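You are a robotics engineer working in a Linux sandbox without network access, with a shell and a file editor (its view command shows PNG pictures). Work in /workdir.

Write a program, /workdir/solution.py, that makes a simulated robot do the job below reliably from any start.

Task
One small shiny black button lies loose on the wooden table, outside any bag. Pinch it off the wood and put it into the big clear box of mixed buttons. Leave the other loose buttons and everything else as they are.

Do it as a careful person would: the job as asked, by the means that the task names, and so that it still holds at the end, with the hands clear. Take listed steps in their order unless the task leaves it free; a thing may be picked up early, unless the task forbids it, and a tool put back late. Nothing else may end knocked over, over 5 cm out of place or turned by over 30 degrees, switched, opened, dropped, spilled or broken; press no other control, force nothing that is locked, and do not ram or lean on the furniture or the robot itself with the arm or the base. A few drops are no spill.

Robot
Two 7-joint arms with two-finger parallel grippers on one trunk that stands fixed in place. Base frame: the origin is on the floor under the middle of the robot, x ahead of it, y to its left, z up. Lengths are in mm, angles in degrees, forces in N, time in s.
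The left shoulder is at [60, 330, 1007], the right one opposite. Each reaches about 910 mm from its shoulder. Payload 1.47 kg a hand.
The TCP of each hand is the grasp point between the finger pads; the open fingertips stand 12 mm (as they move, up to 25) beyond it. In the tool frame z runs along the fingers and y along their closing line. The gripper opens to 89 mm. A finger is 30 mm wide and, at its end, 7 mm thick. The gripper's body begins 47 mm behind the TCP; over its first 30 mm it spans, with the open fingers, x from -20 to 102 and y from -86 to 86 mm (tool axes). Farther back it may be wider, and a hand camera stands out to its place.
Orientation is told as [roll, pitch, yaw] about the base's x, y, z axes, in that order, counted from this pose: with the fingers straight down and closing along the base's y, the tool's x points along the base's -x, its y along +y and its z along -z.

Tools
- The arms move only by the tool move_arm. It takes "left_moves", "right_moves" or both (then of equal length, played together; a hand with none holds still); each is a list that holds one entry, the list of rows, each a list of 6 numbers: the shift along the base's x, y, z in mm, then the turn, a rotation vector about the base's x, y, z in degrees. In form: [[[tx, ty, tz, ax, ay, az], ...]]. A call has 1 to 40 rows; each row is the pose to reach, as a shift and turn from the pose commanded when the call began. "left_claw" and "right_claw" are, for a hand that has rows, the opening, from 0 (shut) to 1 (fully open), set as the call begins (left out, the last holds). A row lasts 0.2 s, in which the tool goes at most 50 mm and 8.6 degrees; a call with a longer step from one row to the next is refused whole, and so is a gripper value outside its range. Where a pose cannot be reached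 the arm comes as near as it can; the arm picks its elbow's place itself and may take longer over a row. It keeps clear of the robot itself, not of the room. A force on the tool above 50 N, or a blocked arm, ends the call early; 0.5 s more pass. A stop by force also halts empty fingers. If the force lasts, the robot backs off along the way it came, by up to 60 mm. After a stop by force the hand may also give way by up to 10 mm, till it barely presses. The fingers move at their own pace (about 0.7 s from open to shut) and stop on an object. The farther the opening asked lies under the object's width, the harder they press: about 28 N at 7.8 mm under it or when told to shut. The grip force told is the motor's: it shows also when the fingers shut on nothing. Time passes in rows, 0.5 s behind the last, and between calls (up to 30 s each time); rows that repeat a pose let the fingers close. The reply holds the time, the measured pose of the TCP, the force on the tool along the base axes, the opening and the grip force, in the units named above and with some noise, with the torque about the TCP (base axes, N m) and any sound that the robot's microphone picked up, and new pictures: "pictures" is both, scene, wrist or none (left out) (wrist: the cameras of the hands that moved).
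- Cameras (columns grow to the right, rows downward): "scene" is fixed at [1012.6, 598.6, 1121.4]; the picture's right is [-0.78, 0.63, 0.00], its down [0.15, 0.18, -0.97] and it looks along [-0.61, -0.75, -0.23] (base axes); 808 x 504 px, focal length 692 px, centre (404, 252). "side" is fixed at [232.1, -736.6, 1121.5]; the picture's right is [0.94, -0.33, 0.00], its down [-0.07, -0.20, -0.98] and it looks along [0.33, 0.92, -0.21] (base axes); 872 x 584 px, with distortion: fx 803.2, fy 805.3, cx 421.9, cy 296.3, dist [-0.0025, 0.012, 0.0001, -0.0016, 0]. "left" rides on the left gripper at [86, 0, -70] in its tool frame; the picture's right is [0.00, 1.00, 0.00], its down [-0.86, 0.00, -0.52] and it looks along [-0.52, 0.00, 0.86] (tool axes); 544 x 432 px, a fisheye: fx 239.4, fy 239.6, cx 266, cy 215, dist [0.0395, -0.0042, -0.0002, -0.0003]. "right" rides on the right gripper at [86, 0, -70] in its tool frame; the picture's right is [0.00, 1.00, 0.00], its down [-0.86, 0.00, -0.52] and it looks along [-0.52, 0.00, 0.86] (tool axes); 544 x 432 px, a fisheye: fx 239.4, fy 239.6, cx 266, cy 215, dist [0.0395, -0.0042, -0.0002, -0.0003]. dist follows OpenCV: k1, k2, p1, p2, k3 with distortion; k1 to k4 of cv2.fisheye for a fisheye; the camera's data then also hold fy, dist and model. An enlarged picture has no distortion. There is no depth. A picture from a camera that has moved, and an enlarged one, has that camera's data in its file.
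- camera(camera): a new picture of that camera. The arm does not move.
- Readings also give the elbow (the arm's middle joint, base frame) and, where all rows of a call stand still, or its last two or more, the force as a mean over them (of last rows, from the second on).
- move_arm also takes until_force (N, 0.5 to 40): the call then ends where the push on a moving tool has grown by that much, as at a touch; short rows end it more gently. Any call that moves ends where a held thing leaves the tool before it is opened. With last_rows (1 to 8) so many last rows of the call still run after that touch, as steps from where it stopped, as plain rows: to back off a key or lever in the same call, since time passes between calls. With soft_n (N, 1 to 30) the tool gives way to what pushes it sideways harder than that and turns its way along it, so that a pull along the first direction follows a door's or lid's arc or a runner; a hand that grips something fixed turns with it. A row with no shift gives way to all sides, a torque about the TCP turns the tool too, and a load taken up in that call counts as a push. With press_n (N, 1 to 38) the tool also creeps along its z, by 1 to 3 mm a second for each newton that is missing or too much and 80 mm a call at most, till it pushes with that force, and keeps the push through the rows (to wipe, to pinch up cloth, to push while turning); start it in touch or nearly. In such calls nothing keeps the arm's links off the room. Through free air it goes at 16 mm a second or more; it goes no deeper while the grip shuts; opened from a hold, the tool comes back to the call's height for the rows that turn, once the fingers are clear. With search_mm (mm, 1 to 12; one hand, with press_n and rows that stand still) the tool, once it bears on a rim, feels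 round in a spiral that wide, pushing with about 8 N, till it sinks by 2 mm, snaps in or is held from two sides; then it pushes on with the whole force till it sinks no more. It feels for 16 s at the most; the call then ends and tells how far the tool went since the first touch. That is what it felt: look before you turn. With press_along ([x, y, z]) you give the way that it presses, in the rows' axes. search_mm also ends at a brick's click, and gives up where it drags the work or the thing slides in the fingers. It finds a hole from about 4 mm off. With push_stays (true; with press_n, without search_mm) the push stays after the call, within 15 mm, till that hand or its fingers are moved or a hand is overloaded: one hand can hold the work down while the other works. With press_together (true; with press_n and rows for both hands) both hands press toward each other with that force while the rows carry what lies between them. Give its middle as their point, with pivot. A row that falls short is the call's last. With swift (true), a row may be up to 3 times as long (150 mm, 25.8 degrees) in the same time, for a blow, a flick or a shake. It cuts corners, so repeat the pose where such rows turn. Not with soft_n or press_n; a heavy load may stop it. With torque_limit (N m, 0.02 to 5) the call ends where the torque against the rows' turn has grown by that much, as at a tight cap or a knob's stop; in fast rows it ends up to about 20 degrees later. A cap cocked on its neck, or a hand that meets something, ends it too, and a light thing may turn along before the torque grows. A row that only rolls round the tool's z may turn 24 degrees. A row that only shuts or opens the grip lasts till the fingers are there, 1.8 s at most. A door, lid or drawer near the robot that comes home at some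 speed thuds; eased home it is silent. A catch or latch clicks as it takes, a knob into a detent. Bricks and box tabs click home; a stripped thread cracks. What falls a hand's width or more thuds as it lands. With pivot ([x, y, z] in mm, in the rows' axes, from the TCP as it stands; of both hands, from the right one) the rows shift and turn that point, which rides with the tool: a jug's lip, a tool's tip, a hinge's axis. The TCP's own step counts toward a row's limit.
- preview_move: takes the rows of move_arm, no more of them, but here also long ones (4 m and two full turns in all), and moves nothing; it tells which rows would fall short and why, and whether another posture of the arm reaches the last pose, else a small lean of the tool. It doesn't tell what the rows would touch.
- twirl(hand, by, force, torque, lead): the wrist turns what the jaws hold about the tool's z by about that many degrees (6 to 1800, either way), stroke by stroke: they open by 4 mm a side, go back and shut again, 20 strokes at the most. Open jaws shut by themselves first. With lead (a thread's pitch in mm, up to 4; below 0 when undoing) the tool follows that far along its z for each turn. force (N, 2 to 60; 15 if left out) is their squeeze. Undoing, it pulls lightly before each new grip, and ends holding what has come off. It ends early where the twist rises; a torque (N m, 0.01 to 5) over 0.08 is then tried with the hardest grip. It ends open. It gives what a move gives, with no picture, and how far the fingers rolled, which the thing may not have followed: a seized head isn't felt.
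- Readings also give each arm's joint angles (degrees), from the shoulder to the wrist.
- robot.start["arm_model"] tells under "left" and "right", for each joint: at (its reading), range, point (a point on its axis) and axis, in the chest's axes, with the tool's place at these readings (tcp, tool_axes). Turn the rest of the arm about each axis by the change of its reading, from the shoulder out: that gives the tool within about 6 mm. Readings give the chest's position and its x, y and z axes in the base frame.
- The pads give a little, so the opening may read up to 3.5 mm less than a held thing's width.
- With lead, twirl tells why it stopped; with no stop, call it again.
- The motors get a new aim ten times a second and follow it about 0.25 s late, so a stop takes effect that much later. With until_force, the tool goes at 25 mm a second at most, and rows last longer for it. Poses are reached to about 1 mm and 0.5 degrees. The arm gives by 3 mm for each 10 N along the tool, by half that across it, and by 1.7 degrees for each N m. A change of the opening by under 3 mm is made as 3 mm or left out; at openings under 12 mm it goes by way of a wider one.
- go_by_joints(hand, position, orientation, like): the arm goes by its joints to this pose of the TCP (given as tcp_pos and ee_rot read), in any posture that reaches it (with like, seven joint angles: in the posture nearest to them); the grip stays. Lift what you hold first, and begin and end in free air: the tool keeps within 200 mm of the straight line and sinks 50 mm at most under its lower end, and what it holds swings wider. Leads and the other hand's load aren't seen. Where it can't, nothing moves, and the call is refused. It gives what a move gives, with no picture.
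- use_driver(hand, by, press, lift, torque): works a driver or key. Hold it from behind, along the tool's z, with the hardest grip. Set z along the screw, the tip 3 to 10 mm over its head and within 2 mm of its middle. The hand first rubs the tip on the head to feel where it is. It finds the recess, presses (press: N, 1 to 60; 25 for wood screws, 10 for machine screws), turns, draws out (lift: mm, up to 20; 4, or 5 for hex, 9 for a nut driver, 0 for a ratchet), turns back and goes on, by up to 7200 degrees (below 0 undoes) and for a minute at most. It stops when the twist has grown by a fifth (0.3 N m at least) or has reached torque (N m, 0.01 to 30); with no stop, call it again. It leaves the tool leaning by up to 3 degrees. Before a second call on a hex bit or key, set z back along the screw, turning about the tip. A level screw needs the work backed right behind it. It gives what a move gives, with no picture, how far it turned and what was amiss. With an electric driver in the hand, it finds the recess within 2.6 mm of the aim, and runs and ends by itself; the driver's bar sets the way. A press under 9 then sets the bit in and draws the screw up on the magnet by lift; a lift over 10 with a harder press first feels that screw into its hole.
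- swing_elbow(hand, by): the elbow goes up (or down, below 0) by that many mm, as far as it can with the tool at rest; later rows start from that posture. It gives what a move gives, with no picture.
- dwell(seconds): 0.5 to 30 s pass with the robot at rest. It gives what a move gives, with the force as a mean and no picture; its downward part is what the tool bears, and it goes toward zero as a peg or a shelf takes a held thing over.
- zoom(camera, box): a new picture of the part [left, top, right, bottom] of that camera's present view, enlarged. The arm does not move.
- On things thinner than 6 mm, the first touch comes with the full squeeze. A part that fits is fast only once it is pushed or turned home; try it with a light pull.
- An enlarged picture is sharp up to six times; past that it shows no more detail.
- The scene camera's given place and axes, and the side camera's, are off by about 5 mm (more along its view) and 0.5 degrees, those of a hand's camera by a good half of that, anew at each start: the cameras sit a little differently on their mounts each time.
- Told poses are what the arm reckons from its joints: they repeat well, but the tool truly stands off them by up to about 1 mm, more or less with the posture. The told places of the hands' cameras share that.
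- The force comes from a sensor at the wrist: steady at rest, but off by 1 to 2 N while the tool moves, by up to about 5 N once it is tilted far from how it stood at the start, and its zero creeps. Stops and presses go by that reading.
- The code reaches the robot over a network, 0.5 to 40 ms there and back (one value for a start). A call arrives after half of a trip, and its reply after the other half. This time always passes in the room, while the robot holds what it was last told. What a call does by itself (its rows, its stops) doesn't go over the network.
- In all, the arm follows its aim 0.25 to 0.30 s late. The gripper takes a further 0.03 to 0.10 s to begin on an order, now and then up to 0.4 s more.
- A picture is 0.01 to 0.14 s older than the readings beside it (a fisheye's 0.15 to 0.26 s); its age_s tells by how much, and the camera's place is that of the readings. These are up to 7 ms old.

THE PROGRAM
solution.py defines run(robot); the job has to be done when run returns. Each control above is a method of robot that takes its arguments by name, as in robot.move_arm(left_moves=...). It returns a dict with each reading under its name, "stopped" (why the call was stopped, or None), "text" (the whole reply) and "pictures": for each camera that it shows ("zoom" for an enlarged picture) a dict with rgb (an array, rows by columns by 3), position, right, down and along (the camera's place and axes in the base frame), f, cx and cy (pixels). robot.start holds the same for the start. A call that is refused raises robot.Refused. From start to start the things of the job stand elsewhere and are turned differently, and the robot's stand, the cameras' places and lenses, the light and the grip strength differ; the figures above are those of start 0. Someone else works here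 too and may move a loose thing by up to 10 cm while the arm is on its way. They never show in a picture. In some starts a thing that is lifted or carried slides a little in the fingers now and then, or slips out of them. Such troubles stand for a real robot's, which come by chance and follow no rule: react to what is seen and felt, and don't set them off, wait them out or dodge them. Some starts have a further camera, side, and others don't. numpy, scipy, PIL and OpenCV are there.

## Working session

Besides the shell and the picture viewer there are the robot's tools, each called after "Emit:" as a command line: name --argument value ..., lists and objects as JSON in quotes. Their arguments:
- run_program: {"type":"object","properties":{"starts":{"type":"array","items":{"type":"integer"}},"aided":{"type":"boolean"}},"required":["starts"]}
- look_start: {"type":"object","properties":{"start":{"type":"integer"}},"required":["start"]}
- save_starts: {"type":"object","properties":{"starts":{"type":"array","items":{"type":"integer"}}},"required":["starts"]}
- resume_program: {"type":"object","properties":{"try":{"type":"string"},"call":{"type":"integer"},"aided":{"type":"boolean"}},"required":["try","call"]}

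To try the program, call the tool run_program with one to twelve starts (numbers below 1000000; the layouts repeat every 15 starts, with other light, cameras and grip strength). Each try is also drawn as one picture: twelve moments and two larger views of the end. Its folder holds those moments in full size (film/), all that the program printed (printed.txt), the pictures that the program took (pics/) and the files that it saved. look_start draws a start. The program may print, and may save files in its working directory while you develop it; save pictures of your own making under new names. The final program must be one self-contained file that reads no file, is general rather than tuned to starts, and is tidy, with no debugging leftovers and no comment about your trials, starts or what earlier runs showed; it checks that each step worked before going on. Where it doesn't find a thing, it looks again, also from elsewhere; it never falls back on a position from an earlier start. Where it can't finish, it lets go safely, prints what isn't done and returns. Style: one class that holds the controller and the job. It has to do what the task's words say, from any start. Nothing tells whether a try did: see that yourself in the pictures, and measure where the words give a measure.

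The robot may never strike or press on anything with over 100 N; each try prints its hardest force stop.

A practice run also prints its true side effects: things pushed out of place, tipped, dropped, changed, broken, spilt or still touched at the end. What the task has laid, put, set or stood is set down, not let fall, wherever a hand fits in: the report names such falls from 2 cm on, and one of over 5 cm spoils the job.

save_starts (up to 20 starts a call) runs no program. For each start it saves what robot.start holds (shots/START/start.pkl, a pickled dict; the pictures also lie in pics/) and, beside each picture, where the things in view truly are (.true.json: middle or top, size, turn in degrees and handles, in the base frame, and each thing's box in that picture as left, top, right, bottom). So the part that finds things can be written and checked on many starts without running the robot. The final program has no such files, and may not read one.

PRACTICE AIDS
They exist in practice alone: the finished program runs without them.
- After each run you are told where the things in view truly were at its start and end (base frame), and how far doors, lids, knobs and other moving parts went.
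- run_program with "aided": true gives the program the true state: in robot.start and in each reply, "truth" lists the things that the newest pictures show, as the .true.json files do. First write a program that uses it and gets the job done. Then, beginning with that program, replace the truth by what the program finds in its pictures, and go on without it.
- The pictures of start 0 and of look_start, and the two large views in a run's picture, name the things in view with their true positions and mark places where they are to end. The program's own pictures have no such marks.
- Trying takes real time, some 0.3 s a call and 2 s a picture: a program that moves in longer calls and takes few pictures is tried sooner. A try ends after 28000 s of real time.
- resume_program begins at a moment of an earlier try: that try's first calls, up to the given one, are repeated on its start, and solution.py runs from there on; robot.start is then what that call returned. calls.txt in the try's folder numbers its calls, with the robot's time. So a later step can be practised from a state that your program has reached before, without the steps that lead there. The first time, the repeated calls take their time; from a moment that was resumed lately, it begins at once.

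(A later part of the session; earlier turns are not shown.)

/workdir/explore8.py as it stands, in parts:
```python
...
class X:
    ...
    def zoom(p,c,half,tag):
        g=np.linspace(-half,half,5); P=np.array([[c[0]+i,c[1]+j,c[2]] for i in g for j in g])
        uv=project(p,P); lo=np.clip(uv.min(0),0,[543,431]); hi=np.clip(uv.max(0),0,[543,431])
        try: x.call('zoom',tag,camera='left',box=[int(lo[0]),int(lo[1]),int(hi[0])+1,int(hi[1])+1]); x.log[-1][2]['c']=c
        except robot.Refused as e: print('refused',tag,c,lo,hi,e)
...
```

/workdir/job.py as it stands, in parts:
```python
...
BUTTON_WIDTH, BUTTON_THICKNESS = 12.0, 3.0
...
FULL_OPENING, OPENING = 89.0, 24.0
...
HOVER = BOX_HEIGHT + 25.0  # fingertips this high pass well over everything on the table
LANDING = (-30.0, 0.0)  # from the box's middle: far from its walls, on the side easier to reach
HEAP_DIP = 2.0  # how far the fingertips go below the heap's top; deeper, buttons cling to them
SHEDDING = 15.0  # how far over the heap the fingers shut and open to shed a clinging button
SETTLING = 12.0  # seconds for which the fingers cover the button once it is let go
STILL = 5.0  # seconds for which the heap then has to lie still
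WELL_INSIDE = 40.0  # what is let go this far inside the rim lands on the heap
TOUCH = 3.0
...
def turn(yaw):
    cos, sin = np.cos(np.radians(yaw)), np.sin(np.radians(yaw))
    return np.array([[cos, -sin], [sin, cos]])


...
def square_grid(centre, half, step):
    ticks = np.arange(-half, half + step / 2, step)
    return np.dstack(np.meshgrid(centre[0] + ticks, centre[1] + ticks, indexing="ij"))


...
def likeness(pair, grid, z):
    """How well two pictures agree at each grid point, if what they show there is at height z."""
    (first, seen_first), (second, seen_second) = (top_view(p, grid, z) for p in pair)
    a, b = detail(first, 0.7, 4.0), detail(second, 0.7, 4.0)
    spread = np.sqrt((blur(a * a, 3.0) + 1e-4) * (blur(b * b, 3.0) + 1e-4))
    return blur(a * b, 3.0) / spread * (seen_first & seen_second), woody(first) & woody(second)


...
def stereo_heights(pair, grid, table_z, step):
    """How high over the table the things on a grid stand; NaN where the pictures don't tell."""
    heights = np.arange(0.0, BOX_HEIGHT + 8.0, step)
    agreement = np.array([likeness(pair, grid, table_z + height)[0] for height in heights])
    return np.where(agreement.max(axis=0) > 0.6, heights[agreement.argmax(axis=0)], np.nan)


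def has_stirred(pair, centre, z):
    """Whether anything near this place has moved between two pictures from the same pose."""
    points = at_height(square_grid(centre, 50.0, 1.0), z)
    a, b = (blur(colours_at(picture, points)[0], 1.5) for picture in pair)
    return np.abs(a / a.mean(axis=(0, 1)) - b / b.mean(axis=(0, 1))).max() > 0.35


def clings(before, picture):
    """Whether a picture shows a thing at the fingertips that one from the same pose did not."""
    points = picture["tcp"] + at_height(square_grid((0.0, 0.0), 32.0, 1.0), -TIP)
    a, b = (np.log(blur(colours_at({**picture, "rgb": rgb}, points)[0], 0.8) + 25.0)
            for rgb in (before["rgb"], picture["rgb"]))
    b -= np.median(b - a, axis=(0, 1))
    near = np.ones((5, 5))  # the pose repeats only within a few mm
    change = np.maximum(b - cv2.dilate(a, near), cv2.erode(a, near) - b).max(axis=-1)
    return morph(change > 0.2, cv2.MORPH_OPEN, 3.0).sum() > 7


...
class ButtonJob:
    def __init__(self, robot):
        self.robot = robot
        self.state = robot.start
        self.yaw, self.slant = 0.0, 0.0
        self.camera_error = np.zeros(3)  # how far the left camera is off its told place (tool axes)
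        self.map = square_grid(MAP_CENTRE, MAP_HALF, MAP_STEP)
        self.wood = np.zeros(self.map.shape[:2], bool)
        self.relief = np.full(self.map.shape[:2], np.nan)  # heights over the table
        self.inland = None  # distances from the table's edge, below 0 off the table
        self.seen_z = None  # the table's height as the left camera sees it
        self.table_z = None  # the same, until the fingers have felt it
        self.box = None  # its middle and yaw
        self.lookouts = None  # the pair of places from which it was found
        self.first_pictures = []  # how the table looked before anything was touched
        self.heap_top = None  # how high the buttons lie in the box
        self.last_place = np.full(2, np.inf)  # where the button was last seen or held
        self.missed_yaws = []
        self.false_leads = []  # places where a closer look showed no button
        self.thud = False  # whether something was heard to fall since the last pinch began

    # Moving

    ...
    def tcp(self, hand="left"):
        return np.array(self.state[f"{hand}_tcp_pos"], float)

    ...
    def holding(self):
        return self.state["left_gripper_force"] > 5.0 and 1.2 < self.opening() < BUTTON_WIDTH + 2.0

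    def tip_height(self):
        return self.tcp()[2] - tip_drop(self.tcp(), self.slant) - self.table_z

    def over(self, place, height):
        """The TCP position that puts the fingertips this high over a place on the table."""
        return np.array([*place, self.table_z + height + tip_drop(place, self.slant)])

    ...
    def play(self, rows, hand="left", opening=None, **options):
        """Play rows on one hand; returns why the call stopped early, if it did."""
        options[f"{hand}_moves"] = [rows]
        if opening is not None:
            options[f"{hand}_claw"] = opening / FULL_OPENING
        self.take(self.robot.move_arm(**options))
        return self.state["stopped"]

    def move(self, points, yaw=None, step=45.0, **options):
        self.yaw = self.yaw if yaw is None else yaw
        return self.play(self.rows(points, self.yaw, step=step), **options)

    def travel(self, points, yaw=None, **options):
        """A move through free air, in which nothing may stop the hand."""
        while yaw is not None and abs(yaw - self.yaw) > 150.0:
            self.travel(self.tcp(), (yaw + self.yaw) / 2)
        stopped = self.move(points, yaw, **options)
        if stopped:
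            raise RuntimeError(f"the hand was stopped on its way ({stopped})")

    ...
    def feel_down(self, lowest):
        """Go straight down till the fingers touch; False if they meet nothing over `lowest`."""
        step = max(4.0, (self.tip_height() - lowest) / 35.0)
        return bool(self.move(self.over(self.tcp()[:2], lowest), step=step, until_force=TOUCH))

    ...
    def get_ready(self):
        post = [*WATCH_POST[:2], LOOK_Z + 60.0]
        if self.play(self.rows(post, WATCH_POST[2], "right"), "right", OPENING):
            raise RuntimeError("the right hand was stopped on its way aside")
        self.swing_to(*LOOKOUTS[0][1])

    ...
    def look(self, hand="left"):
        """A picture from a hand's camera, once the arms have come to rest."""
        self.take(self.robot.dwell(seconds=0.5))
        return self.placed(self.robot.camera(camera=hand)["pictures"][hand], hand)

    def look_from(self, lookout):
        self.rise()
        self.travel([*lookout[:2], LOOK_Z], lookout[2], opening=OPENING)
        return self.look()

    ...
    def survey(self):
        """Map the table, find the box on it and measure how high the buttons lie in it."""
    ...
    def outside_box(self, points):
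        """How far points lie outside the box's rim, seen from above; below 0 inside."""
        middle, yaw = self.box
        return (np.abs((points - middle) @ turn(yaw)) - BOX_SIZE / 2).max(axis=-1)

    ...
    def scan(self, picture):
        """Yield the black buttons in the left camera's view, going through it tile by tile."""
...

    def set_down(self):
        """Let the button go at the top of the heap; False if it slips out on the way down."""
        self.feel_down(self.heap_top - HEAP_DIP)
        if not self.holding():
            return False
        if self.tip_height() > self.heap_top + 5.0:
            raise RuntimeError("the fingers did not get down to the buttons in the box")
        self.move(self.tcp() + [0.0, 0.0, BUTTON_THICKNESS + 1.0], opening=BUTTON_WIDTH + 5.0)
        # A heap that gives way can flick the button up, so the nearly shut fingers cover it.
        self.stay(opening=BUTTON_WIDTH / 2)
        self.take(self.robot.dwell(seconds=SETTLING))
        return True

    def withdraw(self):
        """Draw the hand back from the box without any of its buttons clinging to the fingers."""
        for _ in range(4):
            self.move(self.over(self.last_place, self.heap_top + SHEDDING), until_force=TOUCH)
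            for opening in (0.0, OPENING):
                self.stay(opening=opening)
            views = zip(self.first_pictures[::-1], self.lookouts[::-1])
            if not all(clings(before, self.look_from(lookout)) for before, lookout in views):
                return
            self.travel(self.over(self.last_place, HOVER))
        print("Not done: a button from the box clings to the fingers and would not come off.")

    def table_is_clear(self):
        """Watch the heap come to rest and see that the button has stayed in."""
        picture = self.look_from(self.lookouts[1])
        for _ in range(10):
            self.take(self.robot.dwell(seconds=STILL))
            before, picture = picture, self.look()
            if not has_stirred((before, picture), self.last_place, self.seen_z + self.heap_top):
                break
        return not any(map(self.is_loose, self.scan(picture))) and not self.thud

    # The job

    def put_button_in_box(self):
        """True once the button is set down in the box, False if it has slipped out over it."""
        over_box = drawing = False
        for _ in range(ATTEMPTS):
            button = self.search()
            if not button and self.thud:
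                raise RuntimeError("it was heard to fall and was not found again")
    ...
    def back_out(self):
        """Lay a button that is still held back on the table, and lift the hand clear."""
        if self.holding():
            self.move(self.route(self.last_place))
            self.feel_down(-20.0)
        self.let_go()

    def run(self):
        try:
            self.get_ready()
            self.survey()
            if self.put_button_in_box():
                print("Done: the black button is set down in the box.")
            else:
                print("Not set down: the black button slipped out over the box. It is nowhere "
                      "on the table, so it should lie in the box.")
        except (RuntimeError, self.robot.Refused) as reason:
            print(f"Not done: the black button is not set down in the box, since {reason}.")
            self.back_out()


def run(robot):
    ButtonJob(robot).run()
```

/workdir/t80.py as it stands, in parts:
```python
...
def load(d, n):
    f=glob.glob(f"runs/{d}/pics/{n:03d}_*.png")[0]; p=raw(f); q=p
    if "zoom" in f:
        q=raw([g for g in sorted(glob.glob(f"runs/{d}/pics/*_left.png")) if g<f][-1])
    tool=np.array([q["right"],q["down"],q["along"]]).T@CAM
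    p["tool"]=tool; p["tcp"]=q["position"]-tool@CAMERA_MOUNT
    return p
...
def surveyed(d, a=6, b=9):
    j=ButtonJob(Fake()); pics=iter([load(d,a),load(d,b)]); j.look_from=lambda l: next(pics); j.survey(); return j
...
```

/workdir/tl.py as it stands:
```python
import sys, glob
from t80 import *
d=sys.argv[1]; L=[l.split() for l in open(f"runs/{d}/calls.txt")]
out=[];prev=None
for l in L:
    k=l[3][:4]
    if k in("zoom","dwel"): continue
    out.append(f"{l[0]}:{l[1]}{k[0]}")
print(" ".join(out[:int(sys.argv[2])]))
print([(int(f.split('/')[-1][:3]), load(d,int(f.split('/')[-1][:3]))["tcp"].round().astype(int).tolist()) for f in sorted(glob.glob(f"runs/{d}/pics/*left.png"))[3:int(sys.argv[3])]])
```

Emit:
resume_program --try "104_start298" --call 36 --aided true

```text
start 298: the program ran to its end; ended at 59 s after 1 calls; force stops 0; side effects: none; picture: runs/112_start298/film.png
truly, at the start (base frame, mm): small button middle [401.0, 169.0, 741.0], turned -130.0 degrees; button box middle [687.0, -106.0, 779.0], turned -44.0 degrees; baseball cap middle [542.0, 281.0, 768.0]; zip bag middle [546.0, 89.0, 740.0]; large button middle [573.0, 8.0, 742.0], turned 52.0 degrees; large button middle [590.0, 36.0, 742.0], turned 12.0 degrees; large button middle [616.0, 51.0, 742.0], turned -28.0 degrees
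truly, at the end (base frame, mm): small button middle [649.0, -101.0, 793.0], turned -127.0 degrees; button box middle [687.0, -106.0, 779.0], turned -44.0 degrees; large button middle [573.0, 8.0, 742.0], turned 52.0 degrees; large button middle [743.0, 4.0, 742.0], turned 110.0 degrees; large button middle [590.0, 36.0, 742.0], turned 12.0 degrees; large button middle [616.0, 51.0, 742.0], turned -28.0 degrees; small button middle [656.0, 73.0, 741.0], turned 79.0 degrees; bag of large cream buttons middle [787.0, 48.0, 753.0], turned -45.0 degrees; zip bag middle [685.0, 98.0, 741.0]; bag of small yellow buttons middle [843.0, 3.0, 752.0], turned -45.0 degrees; zip bag middle [741.0, 88.0, 743.0]; bag of small yellow buttons middle [857.0, -56.0, 749.0], turned -45.0 degrees; zip bag middle [546.0, 89.0, 740.0]; bag of blue buttons middle [841.0, 33.0, 748.0], turned -45.0 degrees; bag of blue buttons middle [804.0, 81.0, 746.0], turned -45.0 degrees; new zip bag middle [885.0, -160.0, 745.0]
[646.5, -101.1, 835.4]
```

```bash
cd /workdir; python3 -c "
import cv2,numpy as np
cv2.imwrite('v/m.png',np.hstack([cv2.imread(f'runs/{r}_start298/film_a.png') for r in (109,110,111,112)]))"
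```

```text
(no output)
```

View /workdir/v/m.png

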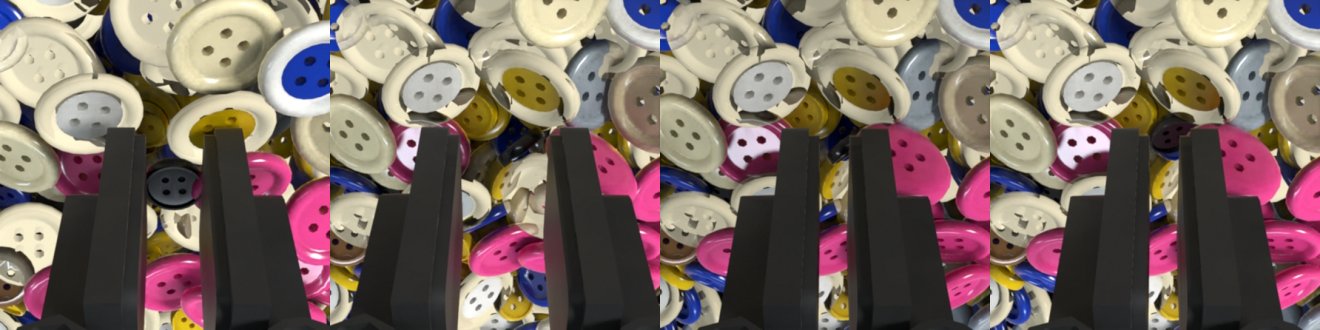

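```bash
cd /workdir; cp job.py solution.py; cat t80.py; cat > t93.py <<'E'
from t80 import *
import sys
from multiprocessing import Pool
def one(d):
    j=surveyed(d)
    return d[-3:], j.seen_z, j.heap_top, j.box[0].tolist(), j.box[1]
if __name__=="__main__":
    ds=[d.split("/")[1] for r in sys.argv[1:] for d in sorted(glob.glob(f"runs/{r}_start*"))]
    for r in Pool(4).map(one,ds): print(r)
E
nproc; time python3 t93.py 104
```

```text
import json, glob, cv2, numpy as np, job
from job import *
_d = np.array([-0.86,0,-0.52]); _d/=np.linalg.norm(_d)
CAM = np.array([[0,1,0], _d, np.cross([0,1,0],_d)])
def raw(f):
    j=json.load(open(f[:-3]+"json"))
    p={k:(np.array(v) if isinstance(v,list) else v) for k,v in j.items()}
    p["rgb"]=cv2.imread(f)[...,::-1].copy(); return p
def load(d, n):
    f=glob.glob(f"runs/{d}/pics/{n:03d}_*.png")[0]; p=raw(f); q=p
    if "zoom" in f:
        q=raw([g for g in sorted(glob.glob(f"runs/{d}/pics/*_left.png")) if g<f][-1])
    tool=np.array([q["right"],q["down"],q["along"]]).T@CAM
    p["tool"]=tool; p["tcp"]=q["position"]-tool@CAMERA_MOUNT
    return p
class Fake:
    start={}; Refused=Exception
def surveyed(d, a=6, b=9):
    j=ButtonJob(Fake()); pics=iter([load(d,a),load(d,b)]); j.look_from=lambda l: next(pics); j.survey(); return j
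if __name__=="__main__":
    d="088_start263"; j=surveyed(d); print(j.box, j.table_z, j.heap_top)
    r=load(d,35); print(fit_box(r,j.map,j.table_z))
    for n in (42,46,51,62,63,64,65,66,67,72,96,97,98,99,100,101):
        p=load(d,n); ray=p["along"]; c=(p["position"]+ray*(740-p["position"][2])/ray[2])[:2]
        bs=black_buttons(p,c,110,740.)
        print(n, c.round(), [(b["place"].round().tolist(), round(b["free"],2), b["on_wood"], b["on_edge"], round(j.outside_box(b["place"])), round(sample(j.inland,j.map,b["place"][None])[0])) for b in bs])
2multiprocessing.pool.RemoteTraceback: 
"""
Traceback (most recent call last):
  File "/workdir/t93.py", line 5, in one
    j=surveyed(d)
  File "/workdir/t80.py", line 19, in surveyed
    j=ButtonJob(Fake()); pics=iter([load(d,a),load(d,b)]); j.look_from=lambda l: next(pics); j.survey(); return j
                                              ~~~~^^^^^
  File "/workdir/t80.py", line 10, in load
    f=glob.glob(f"runs/{d}/pics/{n:03d}_*.png")[0]; p=raw(f); q=p
      ~~~~~~~~~~~~~~~~~~~~~~~~~~~~~~~~~~~~~~~~~^^^
IndexError: list index out of range
"""

The above exception was the direct cause of the following exception:

Traceback (most recent call last):
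  File "/workdir/t93.py", line 9, in <module>
    for r in Pool(4).map(one,ds): print(r)
             ~~~~~~~~~~~^^^^^^^^
IndexError: list index out of range

real	0m20.087s
user	0m37.115s
sys	0m2.282s
```

```bash
cd /workdir; cat > t93.py <<'E'
from t80 import *
import sys
from multiprocessing import Pool
cv2.setNumThreads(1)
def one(d):
    n=[int(f.split("/")[-1][:3]) for f in sorted(glob.glob(f"runs/{d}/pics/*left.png"))[1:3]]
    j=surveyed(d,*n); pair=j.first_pictures
    grid = square_grid(j.box[0], 84.0, 1.2)
    h = stereo_heights(pair, grid, j.seen_z, 1.0); v=h[j.outside_box(grid) < -55.0]
    # finer table height near the box
    g=square_grid(j.box[0]+[-150,150],120.,1.5); zs=np.arange(j.seen_z-6,j.seen_z+6.1,1.); sc=[]
    for z in zs:
        a,w=likeness(pair,g,z); sc.append(a[w].mean())
    return d[-3:], float(j.seen_z), float(zs[np.argmax(sc)]), j.heap_top, np.nanpercentile(v,[50,90,99]).tolist(), j.box[0].tolist(), j.box[1]
if __name__=="__main__":
    ds=[d.split("/")[1] for r in sys.argv[1:] for d in sorted(glob.glob(f"runs/{r}_start*"))]
    for r in Pool(2).map(one,ds): print(*r)
E
time python3 t93.py 104
```

```text
296 741.0 742.0 69.0 [62.0, 67.0, 79.0] [716.0, -71.0] -44
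297 735.0 733.0 67.0 [60.0, 65.0, 71.0] [716.0, -71.0] -44
298 747.0 744.0 66.0 [59.0, 64.0, 75.0] [677.0, -101.0] -44
299 744.0 745.0 70.0 [63.0, 69.0, 72.0] [722.0, -68.0] -44
300 744.0 743.0 68.0 [62.0, 66.0, 70.0] [650.0, -62.0] -44
301 744.0 742.0 71.0 [64.0, 68.0, 72.0] [647.0, -71.0] -44
302 744.0 747.0 72.0 [64.0, 69.0, 78.0] [722.0, -68.0] -44
303 741.0 740.0 70.0 [63.0, 68.0, 71.0] [686.0, -35.0] -44
304 741.0 740.0 67.0 [60.0, 65.0, 73.0] [716.0, -68.0] -44
305 747.0 745.0 66.0 [59.0, 64.0, 70.0] [719.0, 4.0] -44
306 744.0 742.0 67.0 [60.0, 64.0, 69.0] [680.0, -32.0] -44
307 741.0 742.0 73.0 [66.0, 71.0, 74.0] [722.0, -68.0] -44
real	0m33.780s
user	1m5.482s
sys	0m1.095s
```

```bash
cd /workdir; python3 - <<'E'
s=open("job.py").read()
def rep(a,b):
    global s
    assert s.count(a)==1,(s.count(a),a); s=s.replace(a,b)
rep('''HEAP_DIP = 2.0  # how far the fingertips go below the heap's top; deeper, buttons cling to them
''','''HEAP_GAP = 3.0  # left between the fingertips and the heap's top, whose buttons would cling to them
''')
rep('''SETTLING = 12.0  # seconds for which the fingers cover the button once it is let go
STILL = 5.0  # seconds for which the heap then has to lie still
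''','')
a=s.index("def has_stirred"); b=s.index("def clings"); s=s[:a]+s[b:]
rep('''        self.thud = False  # whether something was heard to fall since the last pinch began
''','''        self.thud = False  # whether something was heard to fall since the last pinch began
        self.clinging = False  # whether a button from the box hangs on the fingers
''')
a=s.index("    def set_down"); b=s.index("    # The job")
s=s[:a]+'''    def set_down(self):
        """Let the button go at the top of the heap; False if it slips out on the way down."""
        self.feel_down(self.heap_top + HEAP_GAP)
        if not self.holding():
            return False
        if self.tip_height() > self.heap_top + HEAP_GAP + 5.0:
            raise RuntimeError("the fingers did not get down to the buttons in the box")
        for _ in range(3):
            self.stay(opening=BUTTON_WIDTH + 5.0)
            if not self.holding():
                return True
        raise RuntimeError("the fingers would not open")

    def shed(self):
        """Shut and open the fingers low over the heap, to lose a button that clings to them."""
        self.travel(self.over(self.last_place, HOVER))
        self.move(self.over(self.last_place, self.heap_top + SHEDDING), until_force=TOUCH)
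        for opening in (0.0, OPENING):
            self.stay(opening=opening)

    def withdraw(self):
        """Draw the hand back from the box and see that none of its buttons has come along."""
        for _ in range(4):
            if self.clinging:
                self.shed()
            views = zip(self.first_pictures[::-1], self.lookouts[::-1])
            self.clinging = all(clings(before, self.look_from(spot)) for before, spot in views)
            if not self.clinging:
                break

    def table_is_clear(self):
        """Whether the button was neither heard to fall nor lies on the table again."""
        return not any(map(self.is_loose, self.scan(self.look()))) and not self.thud

'''+s[b:]
a=s.index("    def run(self):"); b=s.index("def run(robot)")
s=s[:a]+'''    def run(self):
        try:
            self.get_ready()
            self.survey()
            if self.put_button_in_box():
                print("The black button is set down in the box.")
            else:
                print("Not set down: the black button slipped out over the box. It is nowhere "
                      "on the table, so it should lie in the box.")
        except (RuntimeError, self.robot.Refused) as reason:
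            print(f"Not done: the black button is not set down in the box, since {reason}.")
            self.back_out()
        if self.clinging:
            print("Not put back: a button from the box clings to the fingers.")


'''+s[b:]
open("job.py","w").write(s)
E
cp job.py job_v18a.py
cat > exp38.py <<'E'


class W(ButtonJob):
    def take(self, reply):
        ButtonJob.take(self, reply)
        b = [t for t in reply.get("truth") or [] if t["name"] == "small button" and t["size"][0] == 12.0]
        if b and reply.get("time_s"): self.rec.append((reply["time_s"], *b[0]["centre"], b[0]["tilt"]))
    def stay(self, count=1, **o):
        if o.get("opening") == BUTTON_WIDTH + 5.0 and self.i is None: self.i = len(self.rec) - 1; self.h = self.tip_height()
        return ButtonJob.stay(self, count, **o)
    def shed(self):
        self.note += " SHED"; ButtonJob.shed(self)
def run(robot):
    global HEAP_GAP
    HEAP_GAP = float(np.random.default_rng().choice(GAPS))
    j = W(robot); j.rec = []; j.i = None; j.note = f"gap {HEAP_GAP}"
    j.run()
    j.take(robot.dwell(seconds=0.5))
    if j.i is not None:
        R = np.array(j.rec[j.i:]); d = np.linalg.norm(np.diff(R[:, 1:4], axis=0), axis=1)
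        L = np.c_[(R[:, 1:3] - j.box[0]) @ turn(j.box[1]), R[:, 3] - 740]
        j.note += f" top {j.heap_top} tip {j.h:.0f} " + ">".join(",".join(f"{v:.0f}" for v in L[k]) for k in (0, -1)) + " | " + " ".join(f"{a:.0f}s:{b:.0f}" for a, b in zip(R[1:, 0] - R[0, 0], d) if b >= 2.5) + f" T={R[-1, 0] - R[0, 0] - 1:.1f}"
    print(j.note)
    j.move([300.0, 620.0, 1150.0], 150.0)
E
(cat job.py exp38.py; echo "GAPS = [3, 6, 9]") > solution.py
```

```text
(no output)
```

Emit:
run_program --starts '[1175,1176,1177,1178,1179,1180,1181,1182,1183,1184,1185,1186]' --aided true

```text
start 1175: the program ran to its end; ended at 57 s after 49 calls; force stops 0; side effects: none; picture: runs/113_start1175/film.png
truly, at the start (base frame, mm): small button middle [415.0, 275.0, 741.0], turned 134.0 degrees; button box middle [722.0, 0.0, 779.0], turned -44.0 degrees; baseball cap middle [577.0, 387.0, 768.0]; large button middle [608.0, 114.0, 742.0], turned 52.0 degrees; zip bag middle [581.0, 195.0, 740.0]; large button middle [625.0, 142.0, 742.0], turned 12.0 degrees
truly, at the end (base frame, mm): small button middle [691.0, 9.0, 794.0], turned 14.0 degrees; button box middle [722.0, 0.0, 779.0], turned -44.0 degrees
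The black button is set down in the box.
gap 6.0 top 68.0 tip 74 -22,-21,76>-28,-12,54 | 1s:24 T=7.1

start 1176: the program ran to its end; ended at 199 s after 199 calls; force stops 0; side effects: small button was let fall 2 cm into its place; picture: runs/113_start1176/film.png
truly, at the start (base frame, mm): small button middle [641.0, 250.0, 741.0], turned 159.0 degrees; button box middle [687.0, -35.0, 779.0], turned -44.0 degrees; baseball cap middle [542.0, 352.0, 768.0]; zip bag middle [546.0, 159.0, 740.0]; large button middle [590.0, 106.0, 742.0], turned 12.0 degrees; large button middle [573.0, 79.0, 742.0], turned 52.0 degrees; large button middle [616.0, 122.0, 742.0], turned -28.0 degrees; small button middle [656.0, 144.0, 741.0], turned 79.0 degrees; zip bag middle [685.0, 168.0, 741.0]; zip bag middle [717.0, 244.0, 741.0]; zip bag middle [716.0, 226.0, 740.0]
truly, at the end (base frame, mm): small button middle [651.0, -23.0, 785.0], turned -81.0 degrees; button box middle [687.0, -35.0, 779.0], turned -44.0 degrees
The black button is set down in the box.
gap 9.0 top 70.0 tip 79 -25,-14,80>-29,-16,45 | 1s:35 T=7.4

start 1177: the program ran to its end; ended at 270 s after 266 calls; force stops 0; side effects: none; picture: runs/113_start1177/film.png
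truly, at the start (base frame, mm): small button middle [407.0, 207.0, 741.0], turned -171.0 degrees; button box middle [722.0, -70.0, 779.0], turned -44.0 degrees; baseball cap middle [577.0, 317.0, 768.0]; large button middle [608.0, 44.0, 742.0], turned 52.0 degrees; zip bag middle [581.0, 124.0, 740.0]; large button middle [625.0, 71.0, 742.0], turned 12.0 degrees; large button middle [652.0, 87.0, 742.0], turned -28.0 degrees
truly, at the end (base frame, mm): small button middle [425.0, 265.0, 746.0], turned -41.0 degrees; button box middle [722.0, -70.0, 779.0], turned -44.0 degrees
Not done: the black button is not set down in the box, since it could not be pinched where it lies.
gap 9.0

start 1178: the program ran to its end; ended at 56 s after 49 calls; force stops 0; side effects: button black does not stay where it was left; picture: runs/113_start1178/film.png
truly, at the start (base frame, mm): small button middle [450.0, 275.0, 741.0], turned -94.0 degrees; button box middle [722.0, 0.0, 779.0], turned -44.0 degrees; large button middle [608.0, 114.0, 742.0], turned 52.0 degrees; baseball cap middle [577.0, 387.0, 768.0]; large button middle [625.0, 142.0, 742.0], turned 12.0 degrees; zip bag middle [581.0, 195.0, 740.0]; large button middle [652.0, 158.0, 742.0], turned -28.0 degrees
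truly, at the end (base frame, mm): small button middle [689.0, 7.0, 792.0], turned -178.0 degrees; button box middle [722.0, 0.0, 779.0], turned -44.0 degrees
The black button is set down in the box.
gap 3.0 top 67.0 tip 70 -22,-21,71>-28,-14,52 | 1s:15 2s:5 T=7.6

start 1179: the program ran to its end; ended at 56 s after 50 calls; force stops 0; side effects: none; picture: runs/113_start1179/film.png
truly, at the start (base frame, mm): small button middle [421.0, 159.0, 741.0], turned 60.0 degrees; button box middle [722.0, -71.0, 779.0], turned -44.0 degrees; baseball cap middle [578.0, 316.0, 768.0]; zip bag middle [581.0, 124.0, 740.0]; large button middle [625.0, 71.0, 742.0], turned 12.0 degrees; large button middle [608.0, 43.0, 742.0], turned 52.0 degrees; large button middle [652.0, 87.0, 742.0], turned -28.0 degrees; small button middle [692.0, 108.0, 741.0], turned 79.0 degrees; zip bag middle [720.0, 133.0, 741.0]; zip bag middle [752.0, 209.0, 741.0]; zip bag middle [752.0, 191.0, 740.0]
truly, at the end (base frame, mm): small button middle [689.0, -62.0, 795.0], turned 131.0 degrees; button box middle [722.0, -71.0, 779.0], turned -44.0 degrees
The black button is set down in the box.
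gap 9.0 top 66.0 tip 75 -18,-30,79>-26,-8,55 | 1s:33 T=7.7

start 1180: the program ran to its end; ended at 53 s after 44 calls; force stops 0; side effects: none; picture: runs/113_start1180/film.png
truly, at the start (base frame, mm): small button middle [428.0, 274.0, 741.0], turned 79.0 degrees; button box middle [722.0, 0.0, 779.0], turned -44.0 degrees; baseball cap middle [578.0, 387.0, 768.0]; zip bag middle [581.0, 195.0, 740.0]; large button middle [608.0, 114.0, 742.0], turned 52.0 degrees; large button middle [625.0, 142.0, 742.0], turned 12.0 degrees; large button middle [652.0, 157.0, 742.0], turned -28.0 degrees
truly, at the end (base frame, mm): small button middle [686.0, 9.0, 796.0], turned -85.0 degrees; button box middle [722.0, 0.0, 779.0], turned -44.0 degrees
The black button is set down in the box.
gap 3.0 top 70.0 tip 73 -20,-21,75>-34,-17,56 | 1s:23 T=6.6

start 1181: the program ran to its end; ended at 56 s after 50 calls; force stops 0; side effects: small button was let fall 2 cm into its place; picture: runs/113_start1181/film.png
truly, at the start (base frame, mm): small button middle [455.0, 189.0, 741.0], turned 50.0 degrees; button box middle [722.0, -70.0, 779.0], turned -44.0 degrees; large button middle [608.0, 44.0, 742.0], turned 52.0 degrees; baseball cap middle [577.0, 317.0, 768.0]; zip bag middle [581.0, 124.0, 740.0]; large button middle [625.0, 71.0, 742.0], turned 12.0 degrees; large button middle [652.0, 87.0, 742.0], turned -28.0 degrees
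truly, at the end (base frame, mm): small button middle [685.0, -68.0, 792.0], turned 118.0 degrees; button box middle [722.0, -70.0, 779.0], turned -44.0 degrees
The black button is set down in the box.
gap 9.0 top 69.0 tip 78 -18,-22,83>-24,-19,52 | 1s:22 2s:9 T=8.1

start 1182: the program ran to its end; ended at 51 s after 45 calls; force stops 0; side effects: button black does not stay where it was left; small button was let fall 3 cm into its place; picture: runs/113_start1182/film.png
truly, at the start (base frame, mm): small button middle [538.0, 53.0, 741.0], turned -79.0 degrees; button box middle [722.0, -70.0, 779.0], turned -44.0 degrees; baseball cap middle [577.0, 317.0, 768.0]; zip bag middle [581.0, 124.0, 740.0]; large button middle [625.0, 71.0, 742.0], turned 12.0 degrees; large button middle [608.0, 44.0, 742.0], turned 52.0 degrees; large button middle [652.0, 87.0, 742.0], turned -28.0 degrees; small button middle [692.0, 109.0, 741.0], turned 79.0 degrees; zip bag middle [720.0, 133.0, 741.0]; zip bag middle [752.0, 209.0, 741.0]
truly, at the end (base frame, mm): small button middle [687.0, -62.0, 794.0], turned -97.0 degrees; button box middle [722.0, -70.0, 779.0], turned -44.0 degrees
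The black button is set down in the box.
gap 6.0 top 71.0 tip 77 -17,-21,82>-29,-16,54 | 1s:31 T=7.3

start 1183: the program ran to its end; ended at 51 s after 45 calls; force stops 0; side effects: small button was let fall 3 cm into its place; picture: runs/113_start1183/film.png
truly, at the start (base frame, mm): small button middle [401.0, 169.0, 741.0], turned -130.0 degrees; button box middle [687.0, -106.0, 779.0], turned -44.0 degrees; baseball cap middle [542.0, 281.0, 768.0]; zip bag middle [546.0, 89.0, 740.0]; large button middle [573.0, 8.0, 742.0], turned 52.0 degrees; large button middle [590.0, 36.0, 742.0], turned 12.0 degrees; large button middle [616.0, 51.0, 742.0], turned -28.0 degrees; small button middle [656.0, 73.0, 741.0], turned 79.0 degrees; zip bag middle [685.0, 98.0, 741.0]; zip bag middle [717.0, 173.0, 741.0]; zip bag middle [716.0, 156.0, 740.0]; zip bag middle [748.0, 200.0, 742.0]; zip bag middle [741.0, 88.0, 743.0]; large button middle [743.0, 4.0, 742.0], turned 110.0 degrees
truly, at the end (base frame, mm): small button middle [654.0, -99.0, 793.0], turned -148.0 degrees; button box middle [687.0, -106.0, 779.0], turned -44.0 degrees
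The black button is set down in the box.
gap 9.0 top 73.0 tip 82 -19,-19,86>-26,-19,53 | 1s:29 6s:5 T=7.3

start 1184: the program ran to its end; ended at 54 s after 45 calls; force stops 0; side effects: small button was let fall 2 cm into its place; picture: runs/113_start1184/film.png
truly, at the start (base frame, mm): small button middle [421.0, 186.0, 741.0], turned -65.0 degrees; button box middle [722.0, -71.0, 779.0], turned -44.0 degrees; baseball cap middle [578.0, 316.0, 768.0]; zip bag middle [581.0, 124.0, 740.0]; large button middle [625.0, 71.0, 742.0], turned 12.0 degrees; large button middle [608.0, 43.0, 742.0], turned 52.0 degrees; large button middle [652.0, 87.0, 742.0], turned -28.0 degrees; small button middle [692.0, 108.0, 741.0], turned 79.0 degrees
truly, at the end (base frame, mm): small button middle [691.0, -68.0, 795.0], turned -77.0 degrees; button box middle [722.0, -71.0, 779.0], turned -44.0 degrees
The black button is set down in the box.
gap 6.0 top 70.0 tip 76 -19,-22,80>-20,-19,55 | 1s:24 T=7.9

start 1185: the program ran to its end; ended at 56 s after 50 calls; force stops 0; side effects: small button was let fall 2 cm into its place; picture: runs/113_start1185/film.png
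truly, at the start (base frame, mm): small button middle [443.0, 164.0, 741.0], turned 13.0 degrees; button box middle [652.0, -70.0, 779.0], turned -44.0 degrees; baseball cap middle [507.0, 317.0, 768.0]; zip bag middle [511.0, 124.0, 740.0]; large button middle [538.0, 44.0, 742.0], turned 52.0 degrees; large button middle [554.0, 71.0, 742.0], turned 12.0 degrees; large button middle [581.0, 87.0, 742.0], turned -28.0 degrees; small button middle [621.0, 109.0, 741.0], turned 79.0 degrees; zip bag middle [649.0, 133.0, 741.0]; zip bag middle [681.0, 209.0, 741.0]; zip bag middle [681.0, 191.0, 740.0]
truly, at the end (base frame, mm): small button middle [616.0, -62.0, 795.0], turned 47.0 degrees; button box middle [652.0, -70.0, 779.0], turned -44.0 degrees
The black button is set down in the box.
gap 6.0 top 71.0 tip 76 -22,-19,78>-29,-19,55 | 1s:23 T=6.6

start 1186: the program ran to its end; ended at 51 s after 45 calls; force stops 0; side effects: button black does not stay where it was left; small button was let fall 2 cm into its place; picture: runs/113_start1186/film.png
truly, at the start (base frame, mm): small button middle [395.0, 206.0, 741.0], turned 1.0 degrees; button box middle [652.0, -71.0, 779.0], turned -44.0 degrees; large button middle [538.0, 43.0, 742.0], turned 52.0 degrees; large button middle [554.0, 71.0, 742.0], turned 12.0 degrees; large button middle [581.0, 87.0, 742.0], turned -28.0 degrees; zip bag middle [511.0, 124.0, 740.0]; baseball cap middle [507.0, 316.0, 768.0]; small button middle [621.0, 108.0, 741.0], turned 79.0 degrees; large button middle [708.0, 39.0, 742.0], turned 110.0 degrees; zip bag middle [649.0, 133.0, 741.0]
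truly, at the end (base frame, mm): small button middle [616.0, -62.0, 795.0], turned 68.0 degrees; button box middle [652.0, -71.0, 779.0], turned -44.0 degrees
The black button is set down in the box.
gap 9.0 top 70.0 tip 80 -24,-22,80>-29,-19,56 | 1s:24 T=6.8
```

```bash
cd /workdir; grep -rl "does not stay" --include=*.txt --include=*.md --include=*.json . | head; python3 tl.py 113_start1177 60 20; python3 tl.py 113_start1176 70 30; ls runs/113_start1177/pics | grep -E "left|right" | grep png | tr '\n' ' '
```

```text
1:3.2m 2:5.0g 3:7.0m 5:8.0c 6:10.0m 8:11.1c 10:17.6c 12:19.2m 14:20.3c 16:21.7m 17:27.9m 19:29.0c 21:29.9m 22:31.7m 24:32.7c 25:37.4m 26:38.4m 27:39.5m 29:40.6c 36:42.7m 38:43.8c 40:46.1m 42:47.2c 44:48.5m 45:54.6m 47:55.7c 49:56.6m 50:59.0m 51:60.8m 52:62.8m 54:63.9c 59:65.7m 60:66.9m 62:68.0c 64:69.6m 65:75.7m 67:76.8c 69:77.9m 70:79.7m 72:80.8c 74:81.6m 75:87.8m 76:88.8m 77:90.6m 79:91.7c 88:93.8m 90:94.9c 99:97.1m 101:98.2c 110:101.9m 112:103.0c 121:105.8m 123:106.8c 128:110.0m 130:111.1c 132:113.1m 133:119.2m 135:120.3c 137:121.4m 138:123.2m
[(12, [531, 150, 1040]), (16, [469, 265, 870]), (22, [408, 206, 766]), (33, [590, 45, 869]), (43, [649, 131, 1040]), (47, [647, 156, 870]), (54, [586, 95, 767]), (62, [587, 96, 867]), (71, [642, 167, 869]), (77, [577, 101, 767]), (83, [574, 102, 767]), (91, [575, 102, 867]), (103, [649, 131, 1040]), (114, [530, 150, 1041]), (126, [699, 330, 1041]), (138, [601, 390, 1040]), (145, [632, 172, 870])]
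1:3.5m 2:5.2g 3:7.1m 5:8.2c 6:10.1m 8:11.1c 10:17.9c 18:20.4m 20:21.5c 26:24.4m 28:25.5c 30:27.8m 31:34.0m 33:35.0c 35:36.0m 36:37.8m 38:38.8c 40:39.7m 41:41.6m 43:42.6c 44:46.4m 45:47.3m 46:48.2m 48:49.3c 50:50.3m 52:51.3c 54:54.0m 55:60.0m 57:61.1c 59:62.1m 60:63.9m 62:64.9c 64:65.9m 65:67.7m 67:68.7c 69:69.5m 70:75.7m 71:76.6m 72:78.3m 74:79.4c 77:80.6m 79:81.7c 81:83.0m 82:89.1m 84:90.2c 86:91.2m 87:93.0m 89:94.0c 91:95.1m 92:96.8m 94:97.9c 96:98.9m 97:99.6m 98:101.2m 100:102.2c 105:103.5m 107:104.5c 109:107.9m 110:114.2m 112:115.2c 114:116.2m 115:118.0m 117:119.0c 119:120.0m 120:121.8m 122:122.9c 124:123.7m 125:125.4m 127:126.5c 128:128.9m
[(13, [530, 150, 1040]), (23, [650, 129, 1041]), (32, [700, 311, 870]), (38, [633, 251, 766]), (43, [634, 249, 766]), (55, [584, 117, 869]), (59, [593, 187, 869]), (66, [513, 150, 767]), (71, [519, 152, 767]), (77, [526, 145, 767]), (85, [525, 145, 867]), (91, [520, 244, 869]), (97, [524, 147, 767]), (102, [530, 147, 767]), (108, [522, 147, 767]), (115, [517, 153, 869]), (122, [489, 241, 869]), (129, [504, 159, 767]), (134, [508, 160, 767]), (140, [505, 160, 767]), (151, [523, 125, 869]), (155, [598, 164, 869]), (161, [506, 147, 767]), (167, [508, 144, 766]), (172, [507, 144, 869]), (177, [571, 222, 869]), (183, [514, 155, 768])]
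000_left.png 000_right.png 006_left.png 009_left.png 012_left.png 016_left.png 022_left.png 027_right.png 033_left.png 043_left.png 047_left.png 054_left.png 062_left.png 071_left.png 077_left.png 083_left.png 091_left.png 103_left.png 114_left.png 126_left.png 138_left.png 145_left.png 152_left.png 157_left.png 165_left.png 177_left.png 181_left.png 187_left.png 195_left.png 200_left.png 206_left.png 211_left.png 219_left.png 223_left.png 229_left.png 237_left.png 241_left.png 247_left.png 252_left.png 260_left.png 271_left.png 275_left.png 281_left.png 286_left.png 
```

View /workdir/runs/113_start1177/film.png

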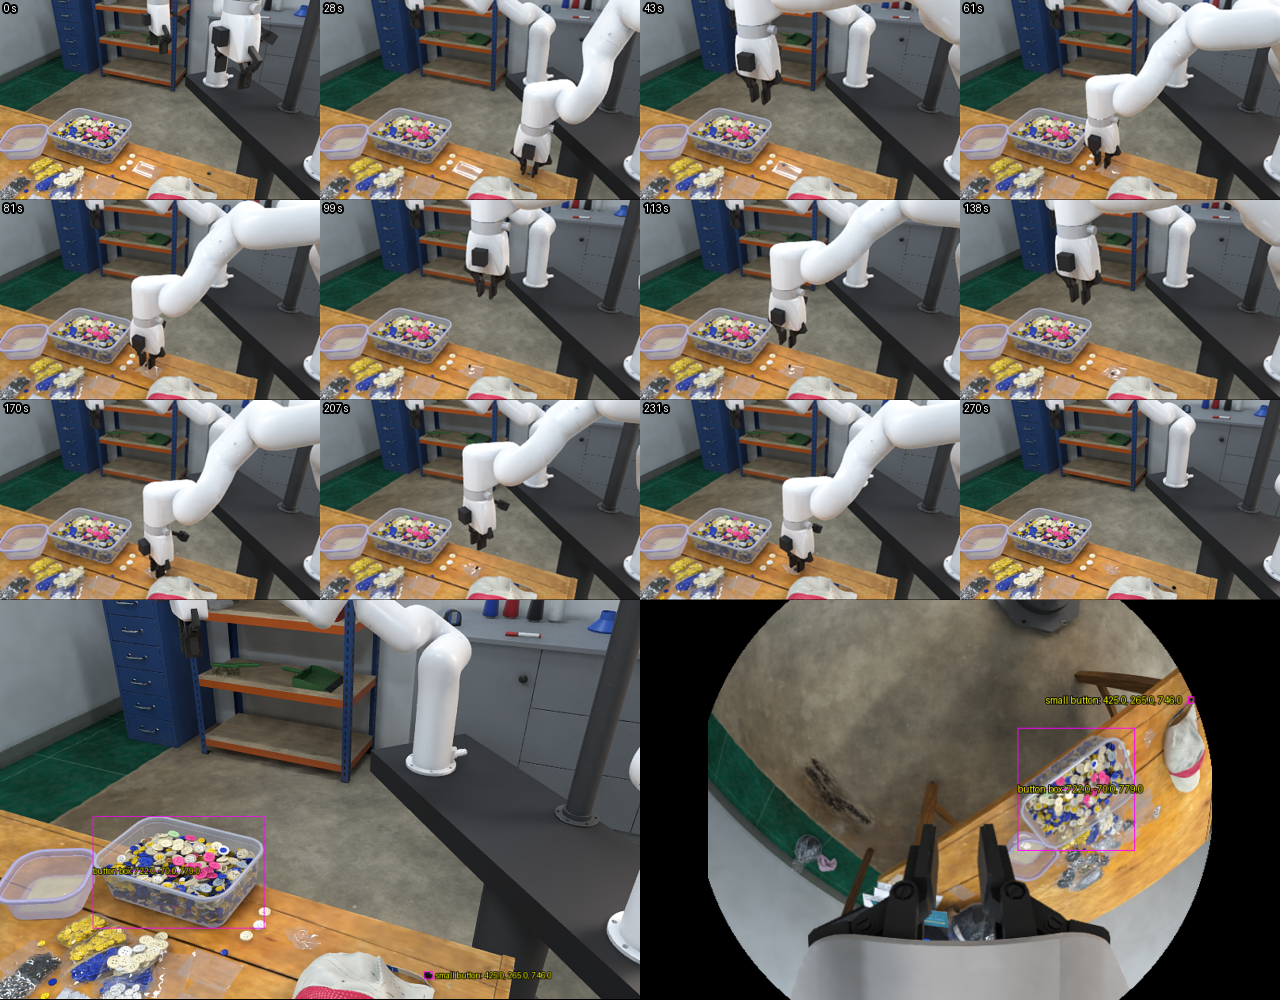

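```bash
cd /workdir; cat > zs.py <<'E'
import glob, cv2, numpy as np, sys
from t80 import *
ims=[]
for d in sys.argv[1:]:
    for f in sorted(glob.glob(f"runs/{d}/pics/*left.png"))[1:]:
        n=int(f.split('/')[-1][:3]); p=load(d,n)
        g=glob.glob(f"runs/{d}/pics/{n+1:03d}_zoom.png")
        if p["tcp"][2]<800 and g:
            im=cv2.resize(cv2.imread(g[0]),(220,220),interpolation=cv2.INTER_AREA); cv2.putText(im,f"{d[-4:]} {n} z{p['tcp'][2]:.1f}",(3,14),0,.5,(0,255,255),1); ims.append(im)
while len(ims)%7: ims.append(ims[0]*0)
cv2.imwrite("v/m.png", np.vstack([np.hstack(ims[i:i+7]) for i in range(0,len(ims),7)]))
E
python3 zs.py 113_start1176 113_start1177
```

```text
(no output)
```

View /workdir/v/m.png

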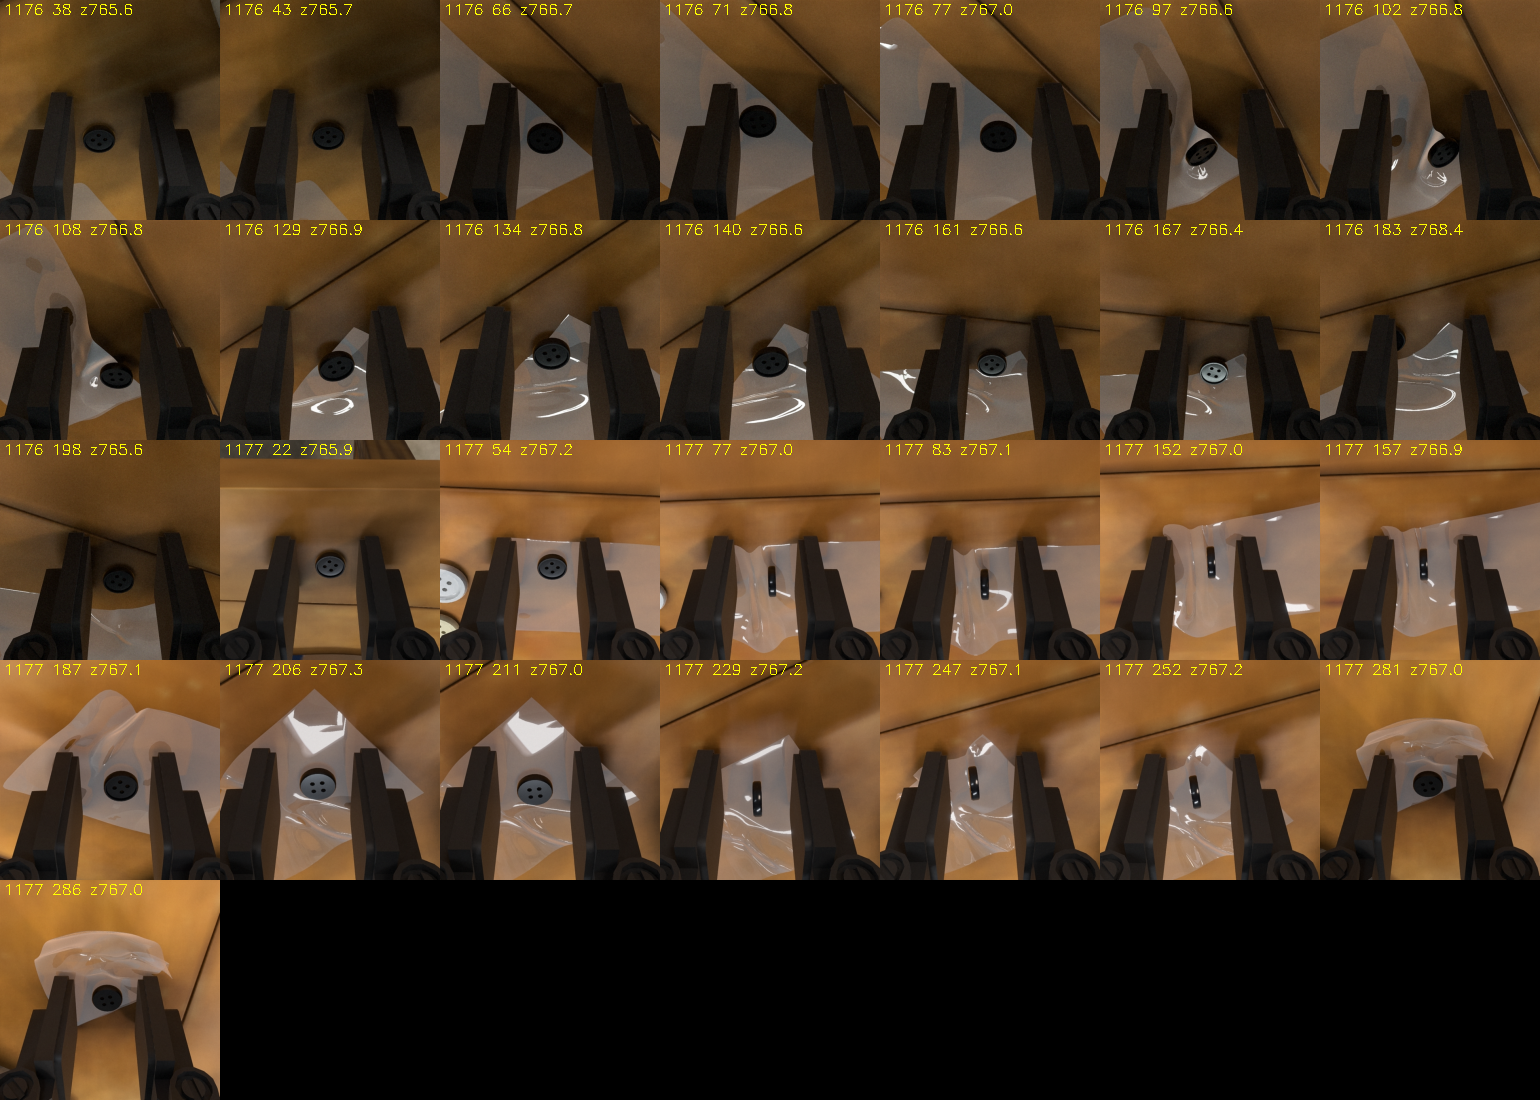

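```bash
cd /workdir; cat > exp39.py <<'E'


def run(robot):
    j = ButtonJob(robot); j.take(robot.dwell(seconds=0.5)); j.yaw = j.state["left_ee_rot"][2]; j.table_z = j.seen_z = 740.0; ims = []; log = []
    def shot(tag):
        r = robot.zoom(camera="left", box=[206, 195, 326, 315])
        T = r.get("truth", []); b = [([int(v) for v in x["centre"]], x["tilt"]) for x in T if x["name"] == "small button" and x["size"][0] == 12.0]
        im = cv2.resize(r["pictures"]["zoom"]["rgb"][..., ::-1], (250, 250), interpolation=cv2.INTER_AREA).copy()
        cv2.putText(im, f"{tag}", (2, 16), 0, .5, (0, 255, 255), 2); ims.append(im)
        log.append(f"{tag}: z{j.tcp()[2]} f{j.state['left_contact_force'][2]} w{j.opening()} {b[:1]}")
    shot("touch"); z0 = j.tcp()[2]
    for lift in LIFTS:
        for _ in range(3):
            e = z0 + lift - j.tcp()[2]
            if abs(e) < 0.15: break
            j.play([[0, 0, e, 0, 0, 0]] * 2)
        shot(f"up{lift}")
        j.stay(4, opening=0.0); shot("shut")
        j.play([[0, 0, 10, 0, 0, 0]] * 3); shot("lift")
        if j.holding(): break
        j.stay(4, opening=OPENING); j.play([[0, 0, -5, 0, 0, 0]] * 2)
    print("\n".join(log))
    cv2.imwrite("film_a.png", np.hstack(ims))
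E
(cat job.py exp39.py; echo "LIFTS=[1.5, 1.0, 0.6]") > solution.py
```

```text
(no output)
```

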